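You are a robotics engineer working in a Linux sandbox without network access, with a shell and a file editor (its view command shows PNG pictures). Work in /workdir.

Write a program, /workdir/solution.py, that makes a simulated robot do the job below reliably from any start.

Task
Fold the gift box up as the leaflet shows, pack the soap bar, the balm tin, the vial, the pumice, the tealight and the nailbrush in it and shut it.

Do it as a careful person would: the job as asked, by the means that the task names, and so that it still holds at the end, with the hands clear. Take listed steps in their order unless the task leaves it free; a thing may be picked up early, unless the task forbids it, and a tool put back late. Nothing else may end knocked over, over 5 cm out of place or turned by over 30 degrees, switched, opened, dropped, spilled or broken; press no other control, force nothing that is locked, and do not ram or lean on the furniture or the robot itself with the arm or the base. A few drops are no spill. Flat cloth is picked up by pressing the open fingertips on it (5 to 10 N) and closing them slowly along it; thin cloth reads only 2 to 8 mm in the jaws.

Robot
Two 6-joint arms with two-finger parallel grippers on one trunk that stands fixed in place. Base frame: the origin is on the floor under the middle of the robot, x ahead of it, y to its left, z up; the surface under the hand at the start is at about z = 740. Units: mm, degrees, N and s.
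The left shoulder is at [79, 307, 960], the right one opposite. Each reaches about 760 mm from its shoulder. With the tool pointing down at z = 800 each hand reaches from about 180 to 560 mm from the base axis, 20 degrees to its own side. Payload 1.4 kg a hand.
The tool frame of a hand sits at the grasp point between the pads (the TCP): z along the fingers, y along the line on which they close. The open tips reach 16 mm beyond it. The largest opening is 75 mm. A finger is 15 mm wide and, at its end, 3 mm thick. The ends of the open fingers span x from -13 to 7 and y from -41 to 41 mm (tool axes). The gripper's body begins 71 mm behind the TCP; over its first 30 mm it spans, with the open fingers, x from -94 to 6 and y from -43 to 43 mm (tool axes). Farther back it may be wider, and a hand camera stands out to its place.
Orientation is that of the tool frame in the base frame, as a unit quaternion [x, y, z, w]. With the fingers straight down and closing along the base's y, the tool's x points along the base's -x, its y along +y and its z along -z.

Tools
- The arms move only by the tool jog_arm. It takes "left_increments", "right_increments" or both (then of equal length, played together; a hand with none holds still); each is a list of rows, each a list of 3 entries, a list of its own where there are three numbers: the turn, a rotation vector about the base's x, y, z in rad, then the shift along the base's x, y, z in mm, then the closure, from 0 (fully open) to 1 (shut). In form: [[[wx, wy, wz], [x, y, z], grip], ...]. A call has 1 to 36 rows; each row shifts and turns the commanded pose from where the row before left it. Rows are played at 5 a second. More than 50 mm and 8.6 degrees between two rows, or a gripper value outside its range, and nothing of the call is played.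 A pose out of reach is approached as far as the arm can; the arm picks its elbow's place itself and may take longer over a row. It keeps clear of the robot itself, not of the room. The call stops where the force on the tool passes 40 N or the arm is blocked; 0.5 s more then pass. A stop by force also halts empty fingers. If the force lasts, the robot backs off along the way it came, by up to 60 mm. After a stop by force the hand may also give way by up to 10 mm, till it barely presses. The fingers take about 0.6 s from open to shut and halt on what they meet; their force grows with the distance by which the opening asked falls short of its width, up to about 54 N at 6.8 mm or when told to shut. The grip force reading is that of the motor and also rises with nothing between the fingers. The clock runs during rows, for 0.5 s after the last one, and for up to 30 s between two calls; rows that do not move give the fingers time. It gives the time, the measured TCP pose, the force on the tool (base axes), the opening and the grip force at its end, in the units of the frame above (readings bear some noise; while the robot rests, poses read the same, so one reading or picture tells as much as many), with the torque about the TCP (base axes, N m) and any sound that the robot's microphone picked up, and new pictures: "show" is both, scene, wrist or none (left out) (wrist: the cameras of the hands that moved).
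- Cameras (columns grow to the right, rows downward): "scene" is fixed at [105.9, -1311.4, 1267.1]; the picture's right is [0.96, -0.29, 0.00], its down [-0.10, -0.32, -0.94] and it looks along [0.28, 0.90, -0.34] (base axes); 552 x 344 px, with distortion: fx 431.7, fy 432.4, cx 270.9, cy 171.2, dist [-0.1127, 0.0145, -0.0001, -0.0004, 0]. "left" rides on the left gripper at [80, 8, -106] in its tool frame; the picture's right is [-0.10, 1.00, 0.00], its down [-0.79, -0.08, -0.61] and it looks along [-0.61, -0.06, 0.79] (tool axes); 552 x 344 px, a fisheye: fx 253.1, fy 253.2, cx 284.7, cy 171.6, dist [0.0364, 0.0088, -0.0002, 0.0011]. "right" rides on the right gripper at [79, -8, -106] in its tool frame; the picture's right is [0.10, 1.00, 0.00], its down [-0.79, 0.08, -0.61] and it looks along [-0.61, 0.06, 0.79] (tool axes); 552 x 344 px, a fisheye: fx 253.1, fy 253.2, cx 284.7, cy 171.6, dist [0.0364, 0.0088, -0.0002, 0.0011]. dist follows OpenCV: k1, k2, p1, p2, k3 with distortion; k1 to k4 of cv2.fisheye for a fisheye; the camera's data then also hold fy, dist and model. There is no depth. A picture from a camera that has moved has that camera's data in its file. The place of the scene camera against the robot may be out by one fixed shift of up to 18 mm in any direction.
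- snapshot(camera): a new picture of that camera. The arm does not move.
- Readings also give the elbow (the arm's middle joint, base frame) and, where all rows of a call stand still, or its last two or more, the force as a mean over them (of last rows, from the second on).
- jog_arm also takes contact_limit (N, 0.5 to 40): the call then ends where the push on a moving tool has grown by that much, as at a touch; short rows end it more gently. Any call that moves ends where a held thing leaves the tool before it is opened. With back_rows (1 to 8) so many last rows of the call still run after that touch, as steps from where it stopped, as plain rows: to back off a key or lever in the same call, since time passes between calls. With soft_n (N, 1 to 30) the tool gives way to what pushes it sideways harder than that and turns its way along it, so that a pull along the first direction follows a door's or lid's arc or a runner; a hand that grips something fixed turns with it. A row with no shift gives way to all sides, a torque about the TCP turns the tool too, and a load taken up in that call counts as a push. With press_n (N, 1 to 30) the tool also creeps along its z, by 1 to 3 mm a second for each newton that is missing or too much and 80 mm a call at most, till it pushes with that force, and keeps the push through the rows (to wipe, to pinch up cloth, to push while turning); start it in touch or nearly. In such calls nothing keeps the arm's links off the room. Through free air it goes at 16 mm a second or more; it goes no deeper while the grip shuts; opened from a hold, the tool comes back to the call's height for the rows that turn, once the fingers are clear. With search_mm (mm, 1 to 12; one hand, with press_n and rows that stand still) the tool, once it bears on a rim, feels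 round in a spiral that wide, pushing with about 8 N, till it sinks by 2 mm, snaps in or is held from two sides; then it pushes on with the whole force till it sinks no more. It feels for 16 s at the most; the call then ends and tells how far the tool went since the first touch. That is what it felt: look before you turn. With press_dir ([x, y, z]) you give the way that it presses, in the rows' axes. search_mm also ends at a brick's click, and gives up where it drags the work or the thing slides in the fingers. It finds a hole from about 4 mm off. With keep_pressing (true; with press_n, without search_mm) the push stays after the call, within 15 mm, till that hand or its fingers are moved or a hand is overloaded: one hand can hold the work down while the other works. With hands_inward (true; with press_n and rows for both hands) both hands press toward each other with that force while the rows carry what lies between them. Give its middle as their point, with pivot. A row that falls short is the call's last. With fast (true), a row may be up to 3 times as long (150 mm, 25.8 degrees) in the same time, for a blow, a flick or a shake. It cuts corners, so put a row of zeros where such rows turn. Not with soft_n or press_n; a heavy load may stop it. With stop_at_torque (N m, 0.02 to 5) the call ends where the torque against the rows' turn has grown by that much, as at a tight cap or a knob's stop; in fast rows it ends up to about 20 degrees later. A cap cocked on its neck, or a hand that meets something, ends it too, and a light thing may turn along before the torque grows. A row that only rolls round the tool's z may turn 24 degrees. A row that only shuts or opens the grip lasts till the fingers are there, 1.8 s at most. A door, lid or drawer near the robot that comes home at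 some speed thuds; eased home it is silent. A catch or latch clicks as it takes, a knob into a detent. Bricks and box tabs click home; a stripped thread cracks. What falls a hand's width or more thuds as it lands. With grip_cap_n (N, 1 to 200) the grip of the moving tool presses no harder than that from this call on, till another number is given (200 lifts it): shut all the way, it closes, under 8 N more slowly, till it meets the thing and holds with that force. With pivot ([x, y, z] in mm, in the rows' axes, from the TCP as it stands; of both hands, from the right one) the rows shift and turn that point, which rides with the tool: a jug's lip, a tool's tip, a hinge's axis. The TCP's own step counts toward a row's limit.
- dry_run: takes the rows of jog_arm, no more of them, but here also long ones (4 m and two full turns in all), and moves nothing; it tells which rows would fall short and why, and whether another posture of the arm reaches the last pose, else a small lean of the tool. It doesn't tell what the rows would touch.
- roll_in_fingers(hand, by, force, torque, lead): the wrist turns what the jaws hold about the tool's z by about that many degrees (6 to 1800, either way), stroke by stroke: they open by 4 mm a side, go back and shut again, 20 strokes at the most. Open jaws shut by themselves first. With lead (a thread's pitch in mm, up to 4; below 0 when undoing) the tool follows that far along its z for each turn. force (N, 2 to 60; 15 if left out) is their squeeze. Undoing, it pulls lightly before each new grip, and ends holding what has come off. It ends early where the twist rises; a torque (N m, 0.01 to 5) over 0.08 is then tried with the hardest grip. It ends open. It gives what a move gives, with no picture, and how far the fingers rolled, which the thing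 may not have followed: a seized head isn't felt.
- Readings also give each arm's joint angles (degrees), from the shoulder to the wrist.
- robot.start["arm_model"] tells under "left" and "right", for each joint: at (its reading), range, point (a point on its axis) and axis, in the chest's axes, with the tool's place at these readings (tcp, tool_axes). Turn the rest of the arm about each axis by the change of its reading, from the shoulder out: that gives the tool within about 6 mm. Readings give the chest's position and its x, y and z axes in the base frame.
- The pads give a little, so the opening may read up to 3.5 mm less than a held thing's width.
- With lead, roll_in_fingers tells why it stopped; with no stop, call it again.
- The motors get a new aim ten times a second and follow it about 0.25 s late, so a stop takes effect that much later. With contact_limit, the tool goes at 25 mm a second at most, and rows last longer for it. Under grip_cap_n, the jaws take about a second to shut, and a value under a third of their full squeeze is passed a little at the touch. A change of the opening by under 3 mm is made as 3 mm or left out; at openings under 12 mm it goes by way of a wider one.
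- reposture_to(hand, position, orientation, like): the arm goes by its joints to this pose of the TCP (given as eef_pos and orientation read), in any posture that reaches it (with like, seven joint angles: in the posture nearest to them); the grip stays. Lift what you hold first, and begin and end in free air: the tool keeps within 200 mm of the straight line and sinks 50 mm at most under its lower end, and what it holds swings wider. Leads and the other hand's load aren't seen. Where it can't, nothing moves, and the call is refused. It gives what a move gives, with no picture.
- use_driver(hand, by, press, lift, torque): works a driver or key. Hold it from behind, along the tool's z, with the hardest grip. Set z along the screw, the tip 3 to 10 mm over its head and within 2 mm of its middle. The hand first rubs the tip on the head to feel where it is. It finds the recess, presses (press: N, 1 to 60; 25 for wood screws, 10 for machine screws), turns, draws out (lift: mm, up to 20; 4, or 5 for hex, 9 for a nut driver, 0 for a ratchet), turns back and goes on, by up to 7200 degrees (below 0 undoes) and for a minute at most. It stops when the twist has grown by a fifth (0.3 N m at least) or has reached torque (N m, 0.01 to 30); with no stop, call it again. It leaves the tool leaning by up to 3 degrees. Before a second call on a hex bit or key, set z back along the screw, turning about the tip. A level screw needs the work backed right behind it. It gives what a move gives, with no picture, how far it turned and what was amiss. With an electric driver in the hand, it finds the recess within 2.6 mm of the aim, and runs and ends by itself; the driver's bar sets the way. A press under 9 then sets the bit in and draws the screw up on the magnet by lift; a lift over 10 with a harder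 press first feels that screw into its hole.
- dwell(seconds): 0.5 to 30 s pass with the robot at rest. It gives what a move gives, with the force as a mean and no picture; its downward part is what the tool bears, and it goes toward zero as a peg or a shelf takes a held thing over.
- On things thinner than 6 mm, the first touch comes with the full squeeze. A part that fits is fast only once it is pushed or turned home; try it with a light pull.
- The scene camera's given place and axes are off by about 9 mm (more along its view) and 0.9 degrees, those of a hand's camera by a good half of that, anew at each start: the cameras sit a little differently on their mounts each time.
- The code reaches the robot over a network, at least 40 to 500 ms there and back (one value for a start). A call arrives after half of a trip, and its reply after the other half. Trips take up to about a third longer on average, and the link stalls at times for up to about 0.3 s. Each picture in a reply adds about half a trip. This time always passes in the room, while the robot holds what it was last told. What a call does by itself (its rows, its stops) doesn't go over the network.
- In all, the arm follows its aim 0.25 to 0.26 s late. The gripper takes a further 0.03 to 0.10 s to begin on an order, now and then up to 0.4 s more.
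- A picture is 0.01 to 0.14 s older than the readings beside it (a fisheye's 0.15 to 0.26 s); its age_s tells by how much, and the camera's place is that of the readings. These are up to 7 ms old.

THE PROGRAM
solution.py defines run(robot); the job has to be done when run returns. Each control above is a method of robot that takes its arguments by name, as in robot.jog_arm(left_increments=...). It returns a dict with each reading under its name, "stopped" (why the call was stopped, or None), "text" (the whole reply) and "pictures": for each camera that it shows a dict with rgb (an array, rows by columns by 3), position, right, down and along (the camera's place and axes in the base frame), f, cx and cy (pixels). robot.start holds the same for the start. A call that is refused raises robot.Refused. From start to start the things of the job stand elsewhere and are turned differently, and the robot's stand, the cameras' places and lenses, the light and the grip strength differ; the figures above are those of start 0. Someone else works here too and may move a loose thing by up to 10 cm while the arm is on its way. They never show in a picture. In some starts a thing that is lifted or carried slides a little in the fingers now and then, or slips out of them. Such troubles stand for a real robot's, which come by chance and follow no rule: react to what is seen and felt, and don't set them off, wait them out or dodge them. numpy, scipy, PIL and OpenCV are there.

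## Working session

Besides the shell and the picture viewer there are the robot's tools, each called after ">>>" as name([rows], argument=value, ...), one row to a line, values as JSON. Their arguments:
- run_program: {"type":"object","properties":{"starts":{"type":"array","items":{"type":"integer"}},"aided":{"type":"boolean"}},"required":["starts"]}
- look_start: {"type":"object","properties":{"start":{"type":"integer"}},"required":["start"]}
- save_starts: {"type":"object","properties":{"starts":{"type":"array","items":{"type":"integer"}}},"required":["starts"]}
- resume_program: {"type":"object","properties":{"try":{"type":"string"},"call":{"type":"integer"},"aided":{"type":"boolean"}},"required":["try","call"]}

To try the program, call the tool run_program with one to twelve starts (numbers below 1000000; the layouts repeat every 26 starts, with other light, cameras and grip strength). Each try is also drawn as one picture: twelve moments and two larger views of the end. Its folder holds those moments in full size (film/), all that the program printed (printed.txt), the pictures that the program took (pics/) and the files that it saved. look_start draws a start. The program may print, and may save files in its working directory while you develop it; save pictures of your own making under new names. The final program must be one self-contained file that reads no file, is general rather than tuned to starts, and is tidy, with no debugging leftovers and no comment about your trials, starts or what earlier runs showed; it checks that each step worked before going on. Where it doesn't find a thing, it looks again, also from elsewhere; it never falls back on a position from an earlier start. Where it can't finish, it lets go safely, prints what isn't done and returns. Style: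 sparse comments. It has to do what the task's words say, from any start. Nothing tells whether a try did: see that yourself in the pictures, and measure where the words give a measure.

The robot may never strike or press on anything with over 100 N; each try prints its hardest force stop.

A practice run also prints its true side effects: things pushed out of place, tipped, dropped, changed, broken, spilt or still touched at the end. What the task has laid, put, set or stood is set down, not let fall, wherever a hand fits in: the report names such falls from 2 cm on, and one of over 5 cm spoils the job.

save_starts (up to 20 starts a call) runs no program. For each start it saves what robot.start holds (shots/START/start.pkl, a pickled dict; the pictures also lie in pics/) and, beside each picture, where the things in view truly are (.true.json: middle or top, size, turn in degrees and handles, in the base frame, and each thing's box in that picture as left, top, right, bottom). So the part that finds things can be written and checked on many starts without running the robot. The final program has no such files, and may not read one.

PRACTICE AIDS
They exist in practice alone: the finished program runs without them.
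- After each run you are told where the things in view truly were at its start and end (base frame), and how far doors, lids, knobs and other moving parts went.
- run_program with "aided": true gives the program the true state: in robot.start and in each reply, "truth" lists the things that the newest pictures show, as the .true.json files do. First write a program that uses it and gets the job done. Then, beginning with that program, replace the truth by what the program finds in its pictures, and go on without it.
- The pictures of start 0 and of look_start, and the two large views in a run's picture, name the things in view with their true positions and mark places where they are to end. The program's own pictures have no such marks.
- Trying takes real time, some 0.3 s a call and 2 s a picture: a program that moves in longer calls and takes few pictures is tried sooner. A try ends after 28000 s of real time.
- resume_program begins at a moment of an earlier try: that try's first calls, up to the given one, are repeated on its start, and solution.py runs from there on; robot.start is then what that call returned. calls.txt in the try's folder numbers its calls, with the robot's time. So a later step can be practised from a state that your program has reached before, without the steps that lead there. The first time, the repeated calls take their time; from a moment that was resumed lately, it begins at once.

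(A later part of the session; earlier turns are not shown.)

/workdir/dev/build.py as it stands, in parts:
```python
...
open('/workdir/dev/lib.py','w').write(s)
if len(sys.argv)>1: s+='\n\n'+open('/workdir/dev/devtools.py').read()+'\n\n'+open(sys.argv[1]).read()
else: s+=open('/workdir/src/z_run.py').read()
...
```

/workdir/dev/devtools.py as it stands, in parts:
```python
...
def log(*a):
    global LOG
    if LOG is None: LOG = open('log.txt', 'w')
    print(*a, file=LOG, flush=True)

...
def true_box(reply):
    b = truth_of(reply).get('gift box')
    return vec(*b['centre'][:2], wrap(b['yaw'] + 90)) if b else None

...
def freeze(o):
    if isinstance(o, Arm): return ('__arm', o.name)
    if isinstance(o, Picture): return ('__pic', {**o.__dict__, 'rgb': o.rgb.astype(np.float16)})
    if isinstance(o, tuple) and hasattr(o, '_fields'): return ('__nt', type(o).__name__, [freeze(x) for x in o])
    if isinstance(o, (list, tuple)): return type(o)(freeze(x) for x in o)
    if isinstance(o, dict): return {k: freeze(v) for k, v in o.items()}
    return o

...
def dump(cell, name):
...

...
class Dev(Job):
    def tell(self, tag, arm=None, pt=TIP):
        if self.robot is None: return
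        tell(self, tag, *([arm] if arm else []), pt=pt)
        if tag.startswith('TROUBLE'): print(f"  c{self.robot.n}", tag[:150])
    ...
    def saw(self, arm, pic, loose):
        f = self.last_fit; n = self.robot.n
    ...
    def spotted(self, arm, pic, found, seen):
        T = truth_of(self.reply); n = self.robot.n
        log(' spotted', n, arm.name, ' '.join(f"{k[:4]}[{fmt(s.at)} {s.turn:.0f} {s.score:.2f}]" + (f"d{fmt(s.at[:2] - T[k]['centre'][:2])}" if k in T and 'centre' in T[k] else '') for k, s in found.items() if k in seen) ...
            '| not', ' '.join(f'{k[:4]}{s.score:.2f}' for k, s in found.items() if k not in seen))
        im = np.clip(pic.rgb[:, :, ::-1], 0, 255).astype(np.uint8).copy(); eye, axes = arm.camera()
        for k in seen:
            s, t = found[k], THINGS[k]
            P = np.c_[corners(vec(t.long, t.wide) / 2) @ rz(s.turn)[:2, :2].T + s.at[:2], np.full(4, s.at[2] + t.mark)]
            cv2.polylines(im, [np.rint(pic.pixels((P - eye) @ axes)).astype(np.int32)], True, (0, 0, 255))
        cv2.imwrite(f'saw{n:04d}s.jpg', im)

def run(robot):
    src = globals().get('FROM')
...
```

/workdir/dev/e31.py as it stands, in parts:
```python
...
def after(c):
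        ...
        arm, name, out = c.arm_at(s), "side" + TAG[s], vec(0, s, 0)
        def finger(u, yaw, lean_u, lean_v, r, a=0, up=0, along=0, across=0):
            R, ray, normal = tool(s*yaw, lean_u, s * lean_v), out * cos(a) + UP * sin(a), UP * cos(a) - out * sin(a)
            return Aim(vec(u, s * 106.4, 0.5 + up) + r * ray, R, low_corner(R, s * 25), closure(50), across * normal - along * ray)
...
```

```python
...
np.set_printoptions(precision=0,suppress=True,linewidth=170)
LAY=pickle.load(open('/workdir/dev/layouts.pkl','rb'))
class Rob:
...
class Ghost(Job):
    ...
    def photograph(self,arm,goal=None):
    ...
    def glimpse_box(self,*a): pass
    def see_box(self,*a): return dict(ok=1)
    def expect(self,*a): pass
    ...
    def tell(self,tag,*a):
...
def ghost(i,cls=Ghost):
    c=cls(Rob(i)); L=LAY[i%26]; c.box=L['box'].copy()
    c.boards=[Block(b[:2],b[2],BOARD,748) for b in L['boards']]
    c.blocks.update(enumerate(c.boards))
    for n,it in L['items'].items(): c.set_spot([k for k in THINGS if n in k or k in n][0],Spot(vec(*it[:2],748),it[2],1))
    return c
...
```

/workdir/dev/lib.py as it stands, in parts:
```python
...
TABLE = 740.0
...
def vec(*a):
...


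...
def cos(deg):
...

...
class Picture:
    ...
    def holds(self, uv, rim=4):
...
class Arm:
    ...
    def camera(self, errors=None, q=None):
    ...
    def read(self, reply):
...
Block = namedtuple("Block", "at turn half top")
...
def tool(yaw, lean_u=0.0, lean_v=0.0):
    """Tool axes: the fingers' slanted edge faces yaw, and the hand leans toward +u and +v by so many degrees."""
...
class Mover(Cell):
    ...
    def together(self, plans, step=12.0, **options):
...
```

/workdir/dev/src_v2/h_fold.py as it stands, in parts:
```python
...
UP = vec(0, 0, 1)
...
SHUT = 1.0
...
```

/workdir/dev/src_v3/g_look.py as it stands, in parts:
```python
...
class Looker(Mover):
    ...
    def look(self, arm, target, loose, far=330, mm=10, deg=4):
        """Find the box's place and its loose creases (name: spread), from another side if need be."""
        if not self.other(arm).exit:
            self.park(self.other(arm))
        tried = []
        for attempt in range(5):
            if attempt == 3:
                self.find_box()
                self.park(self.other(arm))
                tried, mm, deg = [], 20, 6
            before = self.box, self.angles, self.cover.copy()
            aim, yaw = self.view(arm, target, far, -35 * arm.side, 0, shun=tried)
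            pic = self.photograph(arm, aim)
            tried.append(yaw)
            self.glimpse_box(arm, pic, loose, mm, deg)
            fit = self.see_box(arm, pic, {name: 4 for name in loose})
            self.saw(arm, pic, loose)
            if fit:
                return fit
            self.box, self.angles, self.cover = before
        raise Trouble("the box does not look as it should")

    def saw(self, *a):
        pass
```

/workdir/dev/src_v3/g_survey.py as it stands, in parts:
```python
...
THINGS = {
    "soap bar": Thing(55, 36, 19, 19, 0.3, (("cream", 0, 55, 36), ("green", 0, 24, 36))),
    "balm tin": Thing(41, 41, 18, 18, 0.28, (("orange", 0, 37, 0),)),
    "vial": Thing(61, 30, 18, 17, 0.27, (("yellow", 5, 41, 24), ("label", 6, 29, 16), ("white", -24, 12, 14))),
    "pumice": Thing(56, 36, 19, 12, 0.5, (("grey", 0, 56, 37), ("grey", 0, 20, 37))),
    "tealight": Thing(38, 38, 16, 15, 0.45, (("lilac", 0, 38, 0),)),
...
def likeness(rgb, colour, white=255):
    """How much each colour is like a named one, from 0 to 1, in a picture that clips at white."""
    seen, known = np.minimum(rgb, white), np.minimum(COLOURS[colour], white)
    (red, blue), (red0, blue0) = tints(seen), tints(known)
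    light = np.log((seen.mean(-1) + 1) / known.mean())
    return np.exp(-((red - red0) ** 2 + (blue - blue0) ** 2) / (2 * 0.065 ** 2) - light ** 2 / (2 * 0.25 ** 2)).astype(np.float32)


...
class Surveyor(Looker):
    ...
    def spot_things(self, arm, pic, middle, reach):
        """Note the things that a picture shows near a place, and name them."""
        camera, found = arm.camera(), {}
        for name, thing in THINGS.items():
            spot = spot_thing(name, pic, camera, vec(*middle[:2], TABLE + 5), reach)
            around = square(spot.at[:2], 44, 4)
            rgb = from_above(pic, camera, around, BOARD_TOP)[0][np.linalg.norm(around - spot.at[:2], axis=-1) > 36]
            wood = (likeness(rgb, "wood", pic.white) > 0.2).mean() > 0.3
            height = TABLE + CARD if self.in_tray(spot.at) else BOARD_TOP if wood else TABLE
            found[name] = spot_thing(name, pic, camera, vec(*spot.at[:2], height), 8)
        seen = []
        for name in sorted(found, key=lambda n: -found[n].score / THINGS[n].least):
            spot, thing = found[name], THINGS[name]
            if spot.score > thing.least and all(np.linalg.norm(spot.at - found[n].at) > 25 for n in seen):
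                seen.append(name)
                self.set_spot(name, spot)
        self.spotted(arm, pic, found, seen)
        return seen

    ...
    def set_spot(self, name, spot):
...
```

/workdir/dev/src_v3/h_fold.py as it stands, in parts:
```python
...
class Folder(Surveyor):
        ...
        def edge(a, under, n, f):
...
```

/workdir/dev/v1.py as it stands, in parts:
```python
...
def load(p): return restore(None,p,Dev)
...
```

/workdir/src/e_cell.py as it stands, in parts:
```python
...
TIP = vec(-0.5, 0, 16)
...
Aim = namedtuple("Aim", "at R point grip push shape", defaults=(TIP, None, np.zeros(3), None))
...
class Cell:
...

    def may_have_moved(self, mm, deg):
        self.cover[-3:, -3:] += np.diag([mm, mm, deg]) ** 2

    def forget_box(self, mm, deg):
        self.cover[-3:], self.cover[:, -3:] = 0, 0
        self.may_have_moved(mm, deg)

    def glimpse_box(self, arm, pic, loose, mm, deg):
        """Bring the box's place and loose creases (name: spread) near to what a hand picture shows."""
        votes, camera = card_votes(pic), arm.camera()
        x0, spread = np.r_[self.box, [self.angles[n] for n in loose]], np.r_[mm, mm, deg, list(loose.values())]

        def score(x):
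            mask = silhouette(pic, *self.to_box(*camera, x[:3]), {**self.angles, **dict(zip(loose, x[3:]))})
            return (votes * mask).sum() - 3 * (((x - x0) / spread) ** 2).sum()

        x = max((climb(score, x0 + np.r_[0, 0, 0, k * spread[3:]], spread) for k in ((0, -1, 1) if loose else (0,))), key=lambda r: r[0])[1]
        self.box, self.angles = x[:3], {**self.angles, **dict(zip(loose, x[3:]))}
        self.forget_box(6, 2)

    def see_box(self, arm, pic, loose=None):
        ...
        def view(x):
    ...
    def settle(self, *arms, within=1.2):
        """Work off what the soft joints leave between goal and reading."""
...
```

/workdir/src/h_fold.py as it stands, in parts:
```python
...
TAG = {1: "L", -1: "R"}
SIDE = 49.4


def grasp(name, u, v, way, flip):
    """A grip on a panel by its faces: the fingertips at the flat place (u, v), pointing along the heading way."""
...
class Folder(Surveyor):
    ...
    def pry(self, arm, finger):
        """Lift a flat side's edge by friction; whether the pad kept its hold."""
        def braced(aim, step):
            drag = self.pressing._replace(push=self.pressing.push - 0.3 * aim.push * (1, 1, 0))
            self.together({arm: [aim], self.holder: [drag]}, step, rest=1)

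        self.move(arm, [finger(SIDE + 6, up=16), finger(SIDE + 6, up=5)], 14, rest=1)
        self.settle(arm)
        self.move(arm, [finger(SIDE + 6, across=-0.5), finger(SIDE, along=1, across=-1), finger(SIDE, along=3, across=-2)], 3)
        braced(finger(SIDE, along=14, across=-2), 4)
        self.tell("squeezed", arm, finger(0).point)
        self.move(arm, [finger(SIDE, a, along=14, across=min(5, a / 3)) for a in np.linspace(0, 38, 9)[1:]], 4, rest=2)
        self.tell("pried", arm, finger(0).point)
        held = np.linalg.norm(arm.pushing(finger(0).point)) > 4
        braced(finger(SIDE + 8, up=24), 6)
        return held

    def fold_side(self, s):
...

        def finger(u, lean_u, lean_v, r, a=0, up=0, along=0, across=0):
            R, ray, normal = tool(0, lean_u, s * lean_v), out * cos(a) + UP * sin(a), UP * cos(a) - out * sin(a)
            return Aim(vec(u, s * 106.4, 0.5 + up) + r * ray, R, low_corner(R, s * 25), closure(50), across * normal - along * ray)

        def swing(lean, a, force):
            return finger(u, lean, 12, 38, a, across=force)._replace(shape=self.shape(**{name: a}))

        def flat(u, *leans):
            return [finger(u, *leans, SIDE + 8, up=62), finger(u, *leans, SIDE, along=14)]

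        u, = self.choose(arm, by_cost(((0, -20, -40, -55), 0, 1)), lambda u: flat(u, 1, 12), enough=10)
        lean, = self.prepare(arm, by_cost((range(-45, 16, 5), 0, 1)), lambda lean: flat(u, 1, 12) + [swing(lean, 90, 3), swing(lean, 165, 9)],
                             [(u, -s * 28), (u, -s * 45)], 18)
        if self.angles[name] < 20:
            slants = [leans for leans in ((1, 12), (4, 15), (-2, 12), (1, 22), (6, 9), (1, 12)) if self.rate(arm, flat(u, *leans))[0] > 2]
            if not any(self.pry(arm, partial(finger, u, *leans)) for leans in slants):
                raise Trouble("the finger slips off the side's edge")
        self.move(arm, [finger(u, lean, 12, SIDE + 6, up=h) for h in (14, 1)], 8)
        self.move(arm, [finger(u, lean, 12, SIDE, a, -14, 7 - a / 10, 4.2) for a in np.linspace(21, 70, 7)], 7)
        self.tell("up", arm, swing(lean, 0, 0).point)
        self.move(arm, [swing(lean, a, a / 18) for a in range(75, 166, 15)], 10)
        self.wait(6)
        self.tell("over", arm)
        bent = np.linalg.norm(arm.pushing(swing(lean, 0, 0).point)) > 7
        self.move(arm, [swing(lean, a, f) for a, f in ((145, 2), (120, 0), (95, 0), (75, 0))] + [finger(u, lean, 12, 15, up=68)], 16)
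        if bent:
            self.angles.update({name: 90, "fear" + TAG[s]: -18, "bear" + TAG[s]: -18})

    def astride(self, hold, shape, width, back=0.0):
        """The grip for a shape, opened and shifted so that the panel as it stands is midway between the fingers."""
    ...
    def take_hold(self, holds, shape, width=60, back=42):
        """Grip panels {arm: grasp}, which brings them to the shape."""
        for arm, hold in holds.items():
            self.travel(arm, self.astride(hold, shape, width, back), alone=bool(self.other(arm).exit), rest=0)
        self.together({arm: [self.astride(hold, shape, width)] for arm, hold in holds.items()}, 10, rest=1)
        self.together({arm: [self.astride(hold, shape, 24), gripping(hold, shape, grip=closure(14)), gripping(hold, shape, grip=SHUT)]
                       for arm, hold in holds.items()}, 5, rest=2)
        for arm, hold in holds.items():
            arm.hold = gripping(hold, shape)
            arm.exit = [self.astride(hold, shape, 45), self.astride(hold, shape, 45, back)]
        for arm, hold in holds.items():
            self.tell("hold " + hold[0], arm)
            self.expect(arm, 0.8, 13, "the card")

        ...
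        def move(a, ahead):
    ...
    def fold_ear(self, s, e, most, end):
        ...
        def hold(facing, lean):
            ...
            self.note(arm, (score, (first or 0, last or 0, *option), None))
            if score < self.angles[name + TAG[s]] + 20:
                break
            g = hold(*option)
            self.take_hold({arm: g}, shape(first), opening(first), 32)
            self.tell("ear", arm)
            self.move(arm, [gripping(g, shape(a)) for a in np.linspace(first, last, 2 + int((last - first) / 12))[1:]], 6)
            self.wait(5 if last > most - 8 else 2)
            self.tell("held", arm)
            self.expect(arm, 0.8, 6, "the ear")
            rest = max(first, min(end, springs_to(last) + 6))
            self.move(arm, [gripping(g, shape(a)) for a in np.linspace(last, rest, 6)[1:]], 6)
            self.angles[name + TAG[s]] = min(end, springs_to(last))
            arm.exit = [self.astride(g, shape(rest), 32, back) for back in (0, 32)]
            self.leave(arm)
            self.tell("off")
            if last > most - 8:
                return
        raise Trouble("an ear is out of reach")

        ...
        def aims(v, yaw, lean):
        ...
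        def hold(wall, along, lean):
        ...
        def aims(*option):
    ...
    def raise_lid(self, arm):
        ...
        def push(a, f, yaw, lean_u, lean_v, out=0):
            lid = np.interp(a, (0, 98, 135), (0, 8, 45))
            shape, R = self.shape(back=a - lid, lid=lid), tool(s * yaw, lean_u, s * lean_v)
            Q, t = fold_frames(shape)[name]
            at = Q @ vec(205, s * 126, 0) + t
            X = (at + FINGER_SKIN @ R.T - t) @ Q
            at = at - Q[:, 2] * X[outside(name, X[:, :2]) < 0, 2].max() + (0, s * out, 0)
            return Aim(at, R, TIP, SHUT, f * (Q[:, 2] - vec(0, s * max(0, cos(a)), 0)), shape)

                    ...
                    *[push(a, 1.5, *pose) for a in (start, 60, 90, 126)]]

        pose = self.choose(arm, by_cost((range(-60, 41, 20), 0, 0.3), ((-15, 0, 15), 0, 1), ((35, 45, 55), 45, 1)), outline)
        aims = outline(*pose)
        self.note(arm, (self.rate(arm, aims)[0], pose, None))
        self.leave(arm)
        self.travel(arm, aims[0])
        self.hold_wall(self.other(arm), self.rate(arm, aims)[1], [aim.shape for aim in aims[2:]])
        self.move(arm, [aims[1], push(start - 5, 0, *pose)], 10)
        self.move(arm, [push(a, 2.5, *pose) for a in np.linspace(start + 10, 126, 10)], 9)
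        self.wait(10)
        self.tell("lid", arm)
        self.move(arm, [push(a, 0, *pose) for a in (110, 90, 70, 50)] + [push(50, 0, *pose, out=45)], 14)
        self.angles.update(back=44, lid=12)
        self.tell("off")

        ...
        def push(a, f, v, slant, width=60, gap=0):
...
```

```bash
cd /workdir && python - <<'E'
import re
def sub(f,a,b,n=1):
    s=open(f).read(); assert s.count(a)>=1,(f,a); 
    if n==1: assert s.count(a)==1,(f,a,s.count(a))
    open(f,'w').write(s.replace(a,b))
open('dev/ed.py','w').write('''def sub(f,a,b,n=1):
    f='/workdir/'+f
    s=open(f).read(); assert s.count(a)==n,(f,a,s.count(a))
    open(f,'w').write(s.replace(a,b))
''')
f='src/h_fold.py'
sub(f,'''        braced(finger(SIDE, along=14, across=-2), 4)
        self.tell("squeezed", arm, finger(0).point)
        self.move(arm, [finger(SIDE, a, along=14, across=min(5, a / 3)) for a in np.linspace(0, 38, 9)[1:]], 4, rest=2)
''','''        braced(finger(SIDE, along=12, across=-2), 4)
        self.tell("squeezed", arm, finger(0).point)
        self.move(arm, [finger(SIDE, a, along=12, across=min(5, a / 3)) for a in range(2, 39, 2)], 4, rest=2)
''')
sub(f,'''        def finger(u, lean_u, lean_v, r, a=0, up=0, along=0, across=0):
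            R, ray, normal = tool(0, lean_u, s * lean_v), out''','''        def finger(u, yaw, lean_u, lean_v, r, a=0, up=0, along=0, across=0):
            R, ray, normal = tool(s * yaw, lean_u, s * lean_v), out''')
sub(f,'return finger(u, lean, 12, 38, a, across=force)','return finger(u, 0, lean, 12, 38, a, across=force)')
sub(f,'''lambda u: flat(u, 1, 12), enough=10)''','''lambda u: flat(u, *PRIES[0]), enough=10)''')
sub(f,'lambda lean: flat(u, 1, 12) + [swing','lambda lean: flat(u, *PRIES[0]) + [swing')
sub(f,'''for leans in ((1, 12), (4, 15), (-2, 12), (1, 22), (6, 9), (1, 12)) if''','''for leans in PRIES if''')
sub(f,'finger(u, lean, 12, SIDE + 6, up=h)','finger(u, 0, lean, 12, SIDE + 6, up=h)')
sub(f,'finger(u, lean, 12, SIDE, a, -14,','finger(u, 0, lean, 12, SIDE, a, -14,')
sub(f,'finger(u, lean, 12, 15, up=68)','finger(u, 0, lean, 12, 15, up=68)')
sub(f,'SIDE = 49.4\n','''SIDE = 49.4
# Yaw and leans of the finger that pries a side up, such that its lowest corner bears on the edge.
PRIES = ((-5, 4, 10), (-8, 6, 10), (-3, 2, 6), (-5, 4, 20), (0, 1, 12), (-8, 3, 8))
''')
sub(f,'''            return Aim(at, R, TIP, SHUT, f * (Q[:, 2] - vec(0, s * max(0, cos(a)), 0)), shape)''',
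'''            return Aim(np.maximum(at, (0, -np.inf, 5)), R, TIP, SHUT, f * (Q[:, 2] - vec(0, s * max(0, cos(a)), 0)), shape)''')
sub(f,'''        self.move(arm, [aims[1], push(start - 5, 0, *pose)], 10)
''','''        self.move(arm, [aims[1]._replace(at=aims[1].at + 12 * UP)], 12, rest=1)
        self.settle(arm)
        self.move(arm, [aims[1], push(start - 5, 0, *pose)], 4)
        self.tell("under", arm)
''')
sub(f,'''        self.tell("held", arm)
        name = hold[0]
''','''        self.tell("held", arm)
        self.expect(arm, 0.8, 6, "the card")
        name = hold[0]
''')
sub(f,'''        self.together({arm: [self.astride(hold, shape, width)] for arm, hold in holds.items()}, 10, rest=1)
''','''        self.together({arm: [self.astride(hold, shape, width)] for arm, hold in holds.items()}, 10, rest=1)
        self.settle(*holds, within=3)
''')
f='src/e_cell.py'
sub(f,'''    def may_have_moved(self, mm, deg):
        self.cover[-3:, -3:] += np.diag([mm, mm, deg]) ** 2

    def forget_box(self, mm, deg):
        self.cover[-3:], self.cover[:, -3:] = 0, 0
        self.may_have_moved(mm, deg)
''','''    @property
    def belief(self):
        return self.box, dict(self.angles), self.cover.copy(), self.left.errors, self.right.errors

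    @belief.setter
    def belief(self, belief):
        self.box, angles, cover, self.left.errors, self.right.errors = belief
        self.angles, self.cover = dict(angles), cover.copy()

    def forget_box(self, mm, deg):
        self.cover[-3:], self.cover[:, -3:] = 0, 0
        self.cover[-3:, -3:] = np.diag([mm, mm, deg]) ** 2
''')
sub(f,'''        self.box, self.angles = x[:3], {**self.angles, **dict(zip(loose, x[3:]))}
        self.forget_box(6, 2)
''','''        self.box, self.angles = x[:3], {**self.angles, **dict(zip(loose, x[3:]))}
''')
f='src/g_look.py'
sub(f,'''            before = self.box, self.angles, self.cover.copy()
            aim, yaw = self.view(arm, target, far, -35 * arm.side, 0, shun=tried)
            pic = self.photograph(arm, aim)
            tried.append(yaw)
            self.glimpse_box(arm, pic, loose, mm, deg)
            fit = self.see_box(arm, pic, {name: 4 for name in loose})
            self.saw(arm, pic, loose)
            if fit:
                return fit
            self.box, self.angles, self.cover = before
''','''            aim, yaw = self.view(arm, target, far, -35 * arm.side, 0, shun=tried)
            pic, before, fits = self.photograph(arm, aim), self.belief, []
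            tried.append(yaw)
            for afresh in (False, True):
                if afresh:
                    self.glimpse_box(arm, pic, loose, mm, deg)
                self.forget_box(6, 2)
                fit = self.see_box(arm, pic, {name: 4 for name in loose})
                if fit and fit["share"] > 0.7 - 0.06 * attempt:
                    fits.append((fit["count"] * fit["share"], fit, self.belief))
                self.belief = before
            if fits:
                _, self.last_fit, self.belief = max(fits, key=lambda f: f[0])
            self.saw(arm, pic, loose)
            if fits:
                return self.last_fit
''')
f='src/g_survey.py'
sub(f,'''    light = np.log((seen.mean(-1) + 1) / known.mean())
    return np.exp(-((red - red0) ** 2 + (blue - blue0) ** 2) / (2 * 0.065 ** 2) - light ** 2 / (2 * 0.25 ** 2)).astype(np.float32)''',
'''    light = np.log((seen.mean(-1) + 1) / known.mean())
    light /= np.where(light > 0, 0.25, 0.7 if colour == "bristle" else 0.3)
    return np.exp(-((red - red0) ** 2 + (blue - blue0) ** 2) / (2 * 0.065 ** 2) - light ** 2 / 2).astype(np.float32)''')
sub(f,'''        seen = []
        for name in sorted(found, key=lambda n: -found[n].score / THINGS[n].least):
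            spot, thing = found[name], THINGS[name]
            if spot.score > thing.least and all(np.linalg.norm(spot.at - found[n].at) > 25 for n in seen):
                seen.append(name)
                self.set_spot(name, spot)
''','''            expected = name in self.spots and np.linalg.norm((found[name].at - self.spots[name].at)[:2]) < 12
            sure[name] = found[name].score / thing.least * (1.8 if expected else 1)
        seen = []
        for name in sorted(found, key=lambda n: -sure[n]):
            if sure[name] > 1 and all(np.linalg.norm(found[name].at - found[n].at) > 25 for n in seen):
                seen.append(name)
                self.set_spot(name, found[name])
''')
sub(f,'camera, found = arm.camera(), {}','camera, found, sure = arm.camera(), {}, {}')
sub('dev/devtools.py','''        cv2.imwrite(f'saw{n:04d}s.jpg', im)
''','''        cv2.imwrite(f'saw{n:04d}s.jpg', im)
        pickle.dump((freeze(pic), arm.camera(), self.box, {k: v for k, v in T.items() if k in THINGS}, true_box(self.reply), {k: tuple(s) for k, s in self.spots.items()}), open(f'saw{n:04d}s.pkl', 'wb'))
''')
sub('dev/devtools.py','''        if self.robot is None: return
        tell(''','''        if self.robot is None or tag.startswith('rehearsed'): return
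        tell(''')
E
grep -n "may_have_moved" src/*.py; python dev/build.py dev/e0.py; OMP_NUM_THREADS=1 timeout 300 python dev/ghost.py 5
```

```text
Traceback (most recent call last):
  File "/workdir/dev/ghost.py", line 56, in <module>
    if __name__=='__main__': survey([int(a) for a in sys.argv[1:]])
                             ~~~~~~^^^^^^^^^^^^^^^^^^^^^^^^^^^^^^^^
  File "/workdir/dev/ghost.py", line 53, in survey
    if first<=k<=last: c.notes=c.notes+[f'|{k}']; t1=time.time(); f(c); c.notes=c.notes+[f'({time.time()-t1:.0f}s)']*(time.time()-t1>20)
                                                                  ~^^^
  File "/workdir/dev/lib.py", line 2106, in raise_sides
    self.look(self.right, vec(0, 0, 0), {}, 300)
    ~~~~~~~~~^^^^^^^^^^^^^^^^^^^^^^^^^^^^^^^^^^^
  File "/workdir/dev/lib.py", line 1244, in look
    if fit and fit["share"] > 0.7 - 0.06 * attempt:
               ~~~^^^^^^^^^
KeyError: 'share'
```

```bash
cd /workdir && python - <<'E'
import json,glob,pickle,numpy as np,sys
sys.path.insert(0,'dev')
from ed import sub
L=pickle.load(open('dev/layouts.pkl','rb'))
for f in glob.glob('shots/*/pics/*.true.json'):
    i=int(f.split('/')[1])%26; J=json.load(open(f)); J=J if isinstance(J,list) else J.get('things',J)
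    for t in J:
        if t['name']=='yellow t-shirt': L[i]['shirt']=np.array(t['centre'][:2])
        if t['name']=='muslin': L[i]['muslin']=np.array(t['centre'][:2])
print({i:(L[i].get('shirt'),L[i].get('muslin')) for i in L if 'shirt' not in L[i]})
for i in L:
    if 'shirt' not in L[i]: L[i]['shirt']=L[i]['muslin']+(-12,1134) if 'muslin' in L[i] else np.array([492,531.])
print([tuple(L[i]['shirt'].astype(int).tolist()) for i in L])
pickle.dump(L,open('dev/layouts.pkl','wb'))
sub('dev/ghost.py',"return dict(ok=1)","return dict(share=1,count=100)")
sub('dev/ghost.py',"    c.blocks.update(enumerate(c.boards))\n","""    at=L['shirt']+(198+146,-590)
    c.blocks.update(enumerate(c.boards+[Block(at,0,vec(146,250),TABLE+45),Block(at,0,vec(121,225),TABLE+120)]+[Block(p,0,vec(h,h),TABLE+z) for p in (L['shirt'],L['shirt']+(12,-1134)) for h,z in ((80,45),(55,120))]))
""")
E
(OMP_NUM_THREADS=1 timeout 400 python dev/ghost.py 5 > tmp/g1.txt 2>&1 &) ; OMP_NUM_THREADS=1 timeout 400 python dev/ghost.py 13; sleep 5; cat tmp/g1.txt
```

```text
{7: (None, None), 10: (None, None), 12: (None, array([ 505., -603.])), 18: (None, array([ 504., -653.])), 22: (None, None)}
[(542, 431), (492, 481), (492, 531), (492, 631), (492, 631), (492, 531), (542, 631), (492, 531), (492, 481), (492, 431), (492, 531), (542, 481), (493, 531), (592, 581), (542, 581), (492, 531), (492, 531), (492, 631), (492, 481), (492, 581), (542, 481), (542, 581), (492, 531), (492, 631), (492, 431), (542, 581)]
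13 [460.  27.  29.] ok 889s p38 cpu21 |1 r11 l15 |2 slide[350  0  0] l12 l12 r152 r12 l152 slide[380  0  0] l12 l12 r81 r148 r12 l81 l148 |3 l12 |4 r11 |5 l12 |6 slide[340  0  0] l12 r18 l7 |7 r7 l11 l7 r11 |8 r38 l11 |9 r12 r10 r12 l12 l10 l12 l12 |10 r26 l14
```

>>> run_program(starts=[1,5,7,24], aided=true)

```text
start 1: the program ran to its end; ended at 1137 s after 501 calls; force stops 0; side effects: none; picture: runs/062_start1/film.png
truly, at the start (base frame, mm): gift box middle [362.0, -56.0, 741.0], turned -97.0 degrees; soap bar middle [357.0, 182.0, 757.0], turned -96.0 degrees; gift box inside top [364.0, -56.0, 743.0], turned -97.0 degrees; balm tin middle [440.0, 167.0, 757.0], turned -110.0 degrees; vial middle [524.0, 151.0, 757.0], turned -103.0 degrees; pumice middle [339.0, -346.0, 757.0], turned 59.0 degrees; tealight middle [418.0, -379.0, 756.0], turned 67.0 degrees; nailbrush middle [496.0, -413.0, 757.0], turned 73.0 degrees; yellow t-shirt middle [492.0, 481.0, 773.0], its own corners (two of the hem, then the upper outer ends) [[507.0, 525.0, 741.0], [512.0, 470.0, 741.0], [511.0, 382.0, 741.0], [441.0, 526.0, 741.0]], the middle of its top edge [490.0, 451.0, 797.0], 19% lying open; muslin middle [504.0, -653.0, 754.0], its own corners [[494.0, -583.0, 741.0], [440.0, -628.0, 741.0], [534.0, -691.0, 767.0], [579.0, -621.0, 741.0]], 22% lying open; brush board middle [418.0, -379.0, 744.0], turned 67.0 degrees; soap board middle [440.0, 167.0, 744.0], turned -100.0 degrees; gift box left front ear middle [276.0, 86.0, 741.0], turned to -0.0 degrees (shut 90.0, open 0.0); gift box left side middle [378.0, 74.0, 741.0], turned to 0.0 degrees (shut 90.0, open 0.0)
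truly, at the end (base frame, mm): gift box middle [328.0, -12.0, 741.0], turned -93.0 degrees; soap bar middle [293.0, -11.0, 752.0], turned 177.0 degrees; gift box inside top [329.0, -12.0, 743.0], turned -93.0 degrees; balm tin middle [296.0, 53.0, 752.0], turned -111.0 degrees; vial middle [355.0, 48.0, 752.0], turned -3.0 degrees; pumice middle [356.0, -17.0, 752.0], turned -4.0 degrees; tealight middle [285.0, -70.0, 751.0], turned -174.0 degrees; nailbrush middle [345.0, -75.0, 752.0], turned -3.0 degrees; brush board middle [418.0, -379.0, 744.0], turned 67.0 degrees; yellow t-shirt middle [492.0, 481.0, 773.0], its own corners (two of the hem, then the upper outer ends) [[507.0, 525.0, 741.0], [512.0, 470.0, 741.0], [511.0, 382.0, 741.0], [441.0, 526.0, 741.0]], the middle of its top edge [490.0, 451.0, 797.0], 19% lying open; soap board middle [440.0, 167.0, 744.0], turned -100.0 degrees; gift box right side middle [321.0, -118.0, 766.0], turned to 89.5 degrees (shut 90.0, open 0.0); gift box right lid wing middle [324.0, -114.0, 768.0], turned to 87.9 degrees (shut 90.0, open 0.0); gift box left side middle [334.0, 95.0, 766.0], turned to 89.5 degrees (shut 90.0, open 0.0); gift box left lid wing middle [336.0, 91.0, 768.0], turned to 87.9 degrees (shut 90.0, open 0.0); gift box right back ear middle [396.0, -95.0, 766.0], turned to 90.3 degrees (shut 90.0, open 0.0)
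truly, parts that move: gift box left front ear turns from 90 (shut) to 0 (open) degrees: -0 at the start, -31.3 to 146.6 on the way, 89.6 at the end; gift box left side turns from 90 (shut) to 0 (open) degrees: 0 at the start, 0 to 147.6 on the way, 89.5 at the end; gift box front wall turns from 90 (shut) to 0 (open) degrees: -0 at the start, -0 to 90.6 on the way, 89.4 at the end; gift box wall top turns from 90 (shut) to 0 (open) degrees: -0 at the start, -0 to 98.2 on the way, 89.5 at the end; gift box inner wall turns from 90 (shut) to 0 (open) degrees: -0 at the start, -0 to 109.4 on the way, 89.7 at the end; gift box left back ear turns from 90 (shut) to 0 (open) degrees: 0 at the start, -31.2 to 143.1 on the way, 84.7 at the end; gift box right front ear turns from 90 (shut) to 0 (open) degrees: -0 at the start, -35 to 146.8 on the way, 89.6 at the end; gift box right side turns from 90 (shut) to 0 (open) degrees: 0 at the start, 0 to 148.5 on the way, 89.5 at the end
  c274 TROUBLE the right hand does not feel the card between its fingers
0:c37t64 1:c82t174 2:c167t381 3:c181t421 4:c226t524 5:c239t559 6:c265t630 7:c312t760 8:c334t825 9:c464t1056 10:c500t1133

start 5: the program ran to its end; ended at 1414 s after 657 calls; force stops 0; side effects: none; picture: runs/062_start5/film.png
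truly, at the start (base frame, mm): gift box middle [379.0, -36.0, 741.0], turned -122.0 degrees; soap bar middle [542.0, 309.0, 757.0], turned 130.0 degrees; gift box inside top [380.0, -37.0, 743.0], turned -122.0 degrees; balm tin middle [473.0, 259.0, 757.0], turned 116.0 degrees; vial middle [404.0, 210.0, 757.0], turned 123.0 degrees; pumice middle [522.0, -411.0, 757.0], turned -121.0 degrees; tealight middle [443.0, -377.0, 756.0], turned -113.0 degrees; nailbrush middle [365.0, -344.0, 757.0], turned -107.0 degrees; yellow t-shirt middle [492.0, 531.0, 773.0], its own corners (two of the hem, then the upper outer ends) [[507.0, 575.0, 741.0], [512.0, 520.0, 741.0], [511.0, 432.0, 741.0], [441.0, 576.0, 741.0]], the middle of its top edge [490.0, 501.0, 797.0], 19% lying open; gift box right side middle [309.0, -147.0, 741.0], turned to 0.0 degrees (shut 90.0, open 0.0); gift box right front ear middle [223.0, -92.0, 741.0], turned to -0.0 degrees (shut 90.0, open 0.0); gift box right back ear middle [395.0, -200.0, 741.0], turned to 0.0 degrees (shut 90.0, open 0.0); gift box front wall middle [293.0, 18.0, 741.0], turned to -0.0 degrees (shut 90.0, open 0.0); gift box back wall middle [465.0, -90.0, 741.0], turned to -0.0 degrees (shut 90.0, open 0.0); gift box wall top middle [269.0, 33.0, 741.0], turned to -0.0 degrees (shut 90.0, open 0.0); gift box inner wall middle [246.0, 47.0, 741.0], turned to -0.0 degrees (shut 90.0, open 0.0)
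truly, at the end (base frame, mm): gift box middle [213.0, 12.0, 741.0], turned -101.0 degrees; soap bar middle [191.0, 17.0, 752.0], turned 169.0 degrees; gift box inside top [214.0, 12.0, 743.0], turned -101.0 degrees; balm tin middle [258.0, 65.0, 752.0], turned -163.0 degrees; vial middle [201.0, 66.0, 752.0], turned 157.0 degrees; pumice middle [247.0, 1.0, 752.0], turned 170.0 degrees; tealight middle [237.0, -60.0, 751.0], turned -32.0 degrees; nailbrush middle [186.0, -44.0, 752.0], turned 169.0 degrees; gift box right lid wing middle [299.0, -112.0, 849.0], turned to 81.7 degrees (shut 90.0, open 0.0); brush board middle [443.0, -377.0, 744.0], turned -113.0 degrees; gift box left lid wing middle [339.0, 93.0, 849.0], turned to 84.6 degrees (shut 90.0, open 0.0); soap board middle [473.0, 259.0, 744.0], turned 126.0 degrees; yellow t-shirt middle [492.0, 531.0, 773.0], its own corners (two of the hem, then the upper outer ends) [[507.0, 575.0, 741.0], [512.0, 520.0, 741.0], [511.0, 432.0, 741.0], [441.0, 576.0, 741.0]], the middle of its top edge [490.0, 501.0, 797.0], 19% lying open; gift box lid flap middle [340.0, -13.0, 932.0], turned to 32.8 degrees (shut 90.0, open 0.0); gift box left side middle [233.0, 117.0, 766.0], turned to 89.0 degrees (shut 90.0, open 0.0); gift box right back ear middle [270.0, -80.0, 767.0], turned to 87.8 degrees (shut 90.0, open 0.0)
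truly, parts that move: gift box right side turns from 90 (shut) to 0 (open) degrees: 0 at the start, 0 to 153 on the way, 88.8 at the end; gift box right front ear turns from 90 (shut) to 0 (open) degrees: -0 at the start, -51.9 to 146.1 on the way, 89.8 at the end; gift box right back ear turns from 90 (shut) to 0 (open) degrees: 0 at the start, -51.9 to 150.9 on the way, 87.8 at the end; gift box front wall turns from 90 (shut) to 0 (open) degrees: -0 at the start, -0 to 90 on the way, 89.5 at the end; gift box back wall turns from 90 (shut) to 0 (open) degrees: -0 at the start, -0.7 to 89.4 on the way, 38.6 at the end; gift box wall top turns from 90 (shut) to 0 (open) degrees: -0 at the start, -0 to 97.7 on the way, 82.5 at the end; gift box inner wall turns from 90 (shut) to 0 (open) degrees: -0 at the start, -0 to 109.5 on the way, 96.6 at the end; gift box left front ear turns from 90 (shut) to 0 (open) degrees: -0 at the start, -27.9 to 147.6 on the way, 89.6 at the end
  c82 TROUBLE the finger slips off the side's edge
  c656 TROUBLE the right hand has no room for its next move
FAILED at 10 Trouble('the right hand has no room for its next move')
0:c37t64 1:c166t365 2:c276t604 3:c291t640 4:c324t710 5:c337t744 6:c364t814 7:c409t937 8:c431t994 9:c559t1221

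start 7: the program ran to its end; ended at 554 s after 229 calls; force stops 0; side effects: none; picture: runs/062_start7/film.png
truly, at the start (base frame, mm): gift box middle [330.0, 44.0, 741.0], turned -113.0 degrees; soap bar middle [400.0, 270.0, 757.0], turned -53.0 degrees; gift box inside top [332.0, 43.0, 743.0], turned -113.0 degrees; balm tin middle [471.0, 317.0, 757.0], turned -67.0 degrees; vial middle [542.0, 364.0, 757.0], turned -60.0 degrees; pumice middle [387.0, -276.0, 757.0], turned 61.0 degrees; tealight middle [466.0, -307.0, 756.0], turned 69.0 degrees; nailbrush middle [545.0, -338.0, 757.0], turned 75.0 degrees; gift box left side middle [381.0, 165.0, 741.0], turned to 0.0 degrees (shut 90.0, open 0.0); gift box left front ear middle [286.0, 204.0, 741.0], turned to -0.0 degrees (shut 90.0, open 0.0); gift box front wall middle [237.0, 83.0, 741.0], turned to -0.0 degrees (shut 90.0, open 0.0); gift box wall top middle [211.0, 93.0, 741.0], turned to -0.0 degrees (shut 90.0, open 0.0); gift box inner wall middle [186.0, 104.0, 741.0], turned to -0.0 degrees (shut 90.0, open 0.0); gift box left back ear middle [474.0, 126.0, 741.0], turned to 0.0 degrees (shut 90.0, open 0.0); gift box back wall middle [424.0, 5.0, 741.0], turned to -0.0 degrees (shut 90.0, open 0.0); gift box right side middle [280.0, -77.0, 741.0], turned to 0.0 degrees (shut 90.0, open 0.0)
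truly, at the end (base frame, mm): gift box middle [362.0, -4.0, 742.0], turned -91.0 degrees; soap bar middle [400.0, 270.0, 757.0], turned -53.0 degrees; gift box inside top [364.0, -4.0, 743.0], turned -91.0 degrees; balm tin middle [471.0, 317.0, 757.0], turned -67.0 degrees; vial middle [542.0, 364.0, 757.0], turned -60.0 degrees; pumice middle [387.0, -276.0, 757.0], turned 61.0 degrees; tealight middle [466.0, -307.0, 756.0], turned 69.0 degrees; nailbrush middle [545.0, -338.0, 757.0], turned 75.0 degrees; brush board middle [466.0, -307.0, 744.0], turned 69.0 degrees; soap board middle [471.0, 317.0, 744.0], turned -57.0 degrees; gift box right side middle [361.0, -112.0, 766.0], turned to 86.8 degrees (shut 90.0, open 0.0); gift box left side middle [364.0, 104.0, 766.0], turned to 86.2 degrees (shut 90.0, open 0.0); gift box right front ear middle [285.0, -82.0, 768.0], turned to 84.6 degrees (shut 90.0, open 0.0); muslin middle [505.0, -553.0, 754.0], its own corners [[494.0, -483.0, 741.0], [440.0, -528.0, 741.0], [534.0, -591.0, 767.0], [579.0, -521.0, 741.0]], 22% lying open; yellow t-shirt middle [492.0, 581.0, 773.0], its own corners (two of the hem, then the upper outer ends) [[507.0, 625.0, 741.0], [512.0, 570.0, 741.0], [511.0, 482.0, 741.0], [441.0, 626.0, 741.0]], the middle of its top edge [490.0, 551.0, 797.0], 19% lying open; gift box right back ear middle [436.0, -85.0, 768.0], turned to 85.9 degrees (shut 90.0, open 0.0)
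truly, parts that move: gift box left side turns from 90 (shut) to 0 (open) degrees: 0 at the start, 0 to 146.1 on the way, 86.2 at the end; gift box left front ear turns from 90 (shut) to 0 (open) degrees: -0 at the start, -27.5 to 146.3 on the way, 84.5 at the end; gift box front wall turns from 90 (shut) to 0 (open) degrees: -0 at the start, -0 to 48.3 on the way, 24.5 at the end; gift box wall top turns from 90 (shut) to 0 (open) degrees: -0 at the start, -0 to 1 on the way, 1 at the end; gift box inner wall turns from 90 (shut) to 0 (open) degrees: -0 at the start, -0 to 0.3 on the way, 0.3 at the end; gift box left back ear turns from 90 (shut) to 0 (open) degrees: 0 at the start, -27.5 to 148.4 on the way, 87.7 at the end; gift box back wall turns from 90 (shut) to 0 (open) degrees: -0 at the start, -1.2 to 0.1 on the way, -0.1 at the end; gift box right side turns from 90 (shut) to 0 (open) degrees: 0 at the start, 0 to 147.1 on the way, 86.8 at the end
  c220 TROUBLE there is no place on the table where the hands have room
  c222 TROUBLE there is no place on the table where the hands have room
  c224 TROUBLE there is no place on the table where the hands have room
  c226 TROUBLE there is no place on the table where the hands have room
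FAILED at 4 Trouble('there is no place on the table where the hands have room')
0:c37t65 1:c104t237 2:c206t480 3:c220t522

start 24: the program ran to its end; ended at 1237 s after 532 calls; force stops 0; side effects: none; picture: runs/062_start24/film.png
truly, at the start (base frame, mm): gift box middle [333.0, -167.0, 741.0], turned -103.0 degrees; soap bar middle [578.0, 199.0, 757.0], turned 114.0 degrees; gift box inside top [335.0, -167.0, 743.0], turned -103.0 degrees; balm tin middle [498.0, 171.0, 757.0], turned 100.0 degrees; vial middle [418.0, 143.0, 757.0], turned 107.0 degrees; pumice middle [518.0, -537.0, 757.0], turned -144.0 degrees; tealight middle [459.0, -476.0, 756.0], turned -136.0 degrees; nailbrush middle [400.0, -415.0, 757.0], turned -130.0 degrees; yellow t-shirt middle [492.0, 431.0, 773.0], its own corners (two of the hem, then the upper outer ends) [[507.0, 475.0, 741.0], [511.0, 420.0, 741.0], [511.0, 332.0, 741.0], [441.0, 476.0, 741.0]], the middle of its top edge [490.0, 401.0, 797.0], 19% lying open; brush board middle [459.0, -476.0, 744.0], turned -136.0 degrees; muslin middle [504.0, -703.0, 754.0], its own corners [[494.0, -633.0, 741.0], [440.0, -678.0, 741.0], [534.0, -741.0, 767.0], [579.0, -671.0, 741.0]], 22% lying open; soap board middle [498.0, 171.0, 744.0], turned 110.0 degrees; gift box right side middle [303.0, -294.0, 741.0], turned to 0.0 degrees (shut 90.0, open 0.0); gift box right back ear middle [401.0, -318.0, 741.0], turned to 0.0 degrees (shut 90.0, open 0.0); gift box right front ear middle [203.0, -271.0, 741.0], turned to -0.0 degrees (shut 90.0, open 0.0); gift box right lid wing middle [500.0, -331.0, 741.0], turned to 0.0 degrees (shut 90.0, open 0.0)
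truly, at the end (base frame, mm): gift box middle [332.0, -42.0, 741.0], turned -94.0 degrees; soap bar middle [298.0, -34.0, 752.0], turned 176.0 degrees; gift box inside top [334.0, -43.0, 743.0], turned -94.0 degrees; balm tin middle [367.0, 14.0, 752.0], turned -117.0 degrees; vial middle [306.0, 16.0, 752.0], turned 173.0 degrees; pumice middle [359.0, -51.0, 752.0], turned 176.0 degrees; tealight middle [359.0, -107.0, 751.0], turned -16.0 degrees; nailbrush middle [304.0, -100.0, 752.0], turned 175.0 degrees; yellow t-shirt middle [492.0, 431.0, 773.0], its own corners (two of the hem, then the upper outer ends) [[507.0, 475.0, 741.0], [511.0, 420.0, 741.0], [511.0, 332.0, 741.0], [441.0, 476.0, 741.0]], the middle of its top edge [490.0, 401.0, 797.0], 19% lying open; gift box right lid wing middle [328.0, -145.0, 793.0], turned to 87.4 degrees (shut 90.0, open 0.0); brush board middle [459.0, -476.0, 744.0], turned -136.0 degrees; gift box right side middle [325.0, -149.0, 766.0], turned to 89.1 degrees (shut 90.0, open 0.0); gift box right back ear middle [400.0, -127.0, 766.0], turned to 89.3 degrees (shut 90.0, open 0.0); gift box right front ear middle [254.0, -115.0, 766.0], turned to 89.6 degrees (shut 90.0, open 0.0); soap board middle [498.0, 171.0, 744.0], turned 110.0 degrees; gift box left lid wing middle [343.0, 60.0, 793.0], turned to 87.4 degrees (shut 90.0, open 0.0)
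truly, parts that move: gift box right side turns from 90 (shut) to 0 (open) degrees: 0 at the start, 0 to 158.5 on the way, 89.1 at the end; gift box right back ear turns from 90 (shut) to 0 (open) degrees: 0 at the start, -70.7 to 152.7 on the way, 89.3 at the end; gift box right front ear turns from 90 (shut) to 0 (open) degrees: -0 at the start, -70.8 to 147.8 on the way, 89.6 at the end; gift box right lid wing turns from 90 (shut) to 0 (open) degrees: 0 at the start, 0 to 146.6 on the way, 87.4 at the end; gift box left front ear turns from 90 (shut) to 0 (open) degrees: -0 at the start, -29.6 to 146.8 on the way, 89.6 at the end; gift box left side turns from 90 (shut) to 0 (open) degrees: 0 at the start, 0 to 147.3 on the way, 89.1 at the end; gift box left back ear turns from 90 (shut) to 0 (open) degrees: 0 at the start, -29.6 to 155 on the way, 89.9 at the end; gift box wall top turns from 90 (shut) to 0 (open) degrees: -0 at the start, -0 to 97.4 on the way, 89.6 at the end
  c360 TROUBLE a move was stopped: stopped in row 7 (right hand): the held thing left the tool; the commanded pose is now the measured one
  c525 TROUBLE there is no place on the table where the hands have room
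  c527 TROUBLE there is no place on the table where the hands have room
  c529 TROUBLE there is no place on the table where the hands have room
FAILED at 10 Trouble('there is no place on the table where the hands have room')
0:c37t72 1:c82t190 2:c196t470 3:c210t508 4:c242t576 5:c257t615 6:c288t692 7:c325t795 8:c349t869 9:c489t1134
```

```bash
cd /workdir; cat tmp/g1.txt; grep -c pried runs/062_*/log.txt
```

```text
5 [379. -36. -32.] ok 876s p36 cpu26 |1 r11 l15 |2 slide[350  0  0] l12 l12 r152 r12 l152 slide[370  0  0] l12 l12 r81 r148 r12 l81 l148 |3 l12 |4 r9 |5 l12 |6 slide[340  0  0] l12 r18 l7 |7 r7 l11 l7 r11 |8 r38 l11 |9 r12 r10 r12 l12 l10 l7 |10 r26 l14
runs/062_start1/log.txt:2
runs/062_start24/log.txt:2
runs/062_start5/log.txt:13
runs/062_start7/log.txt:5
```

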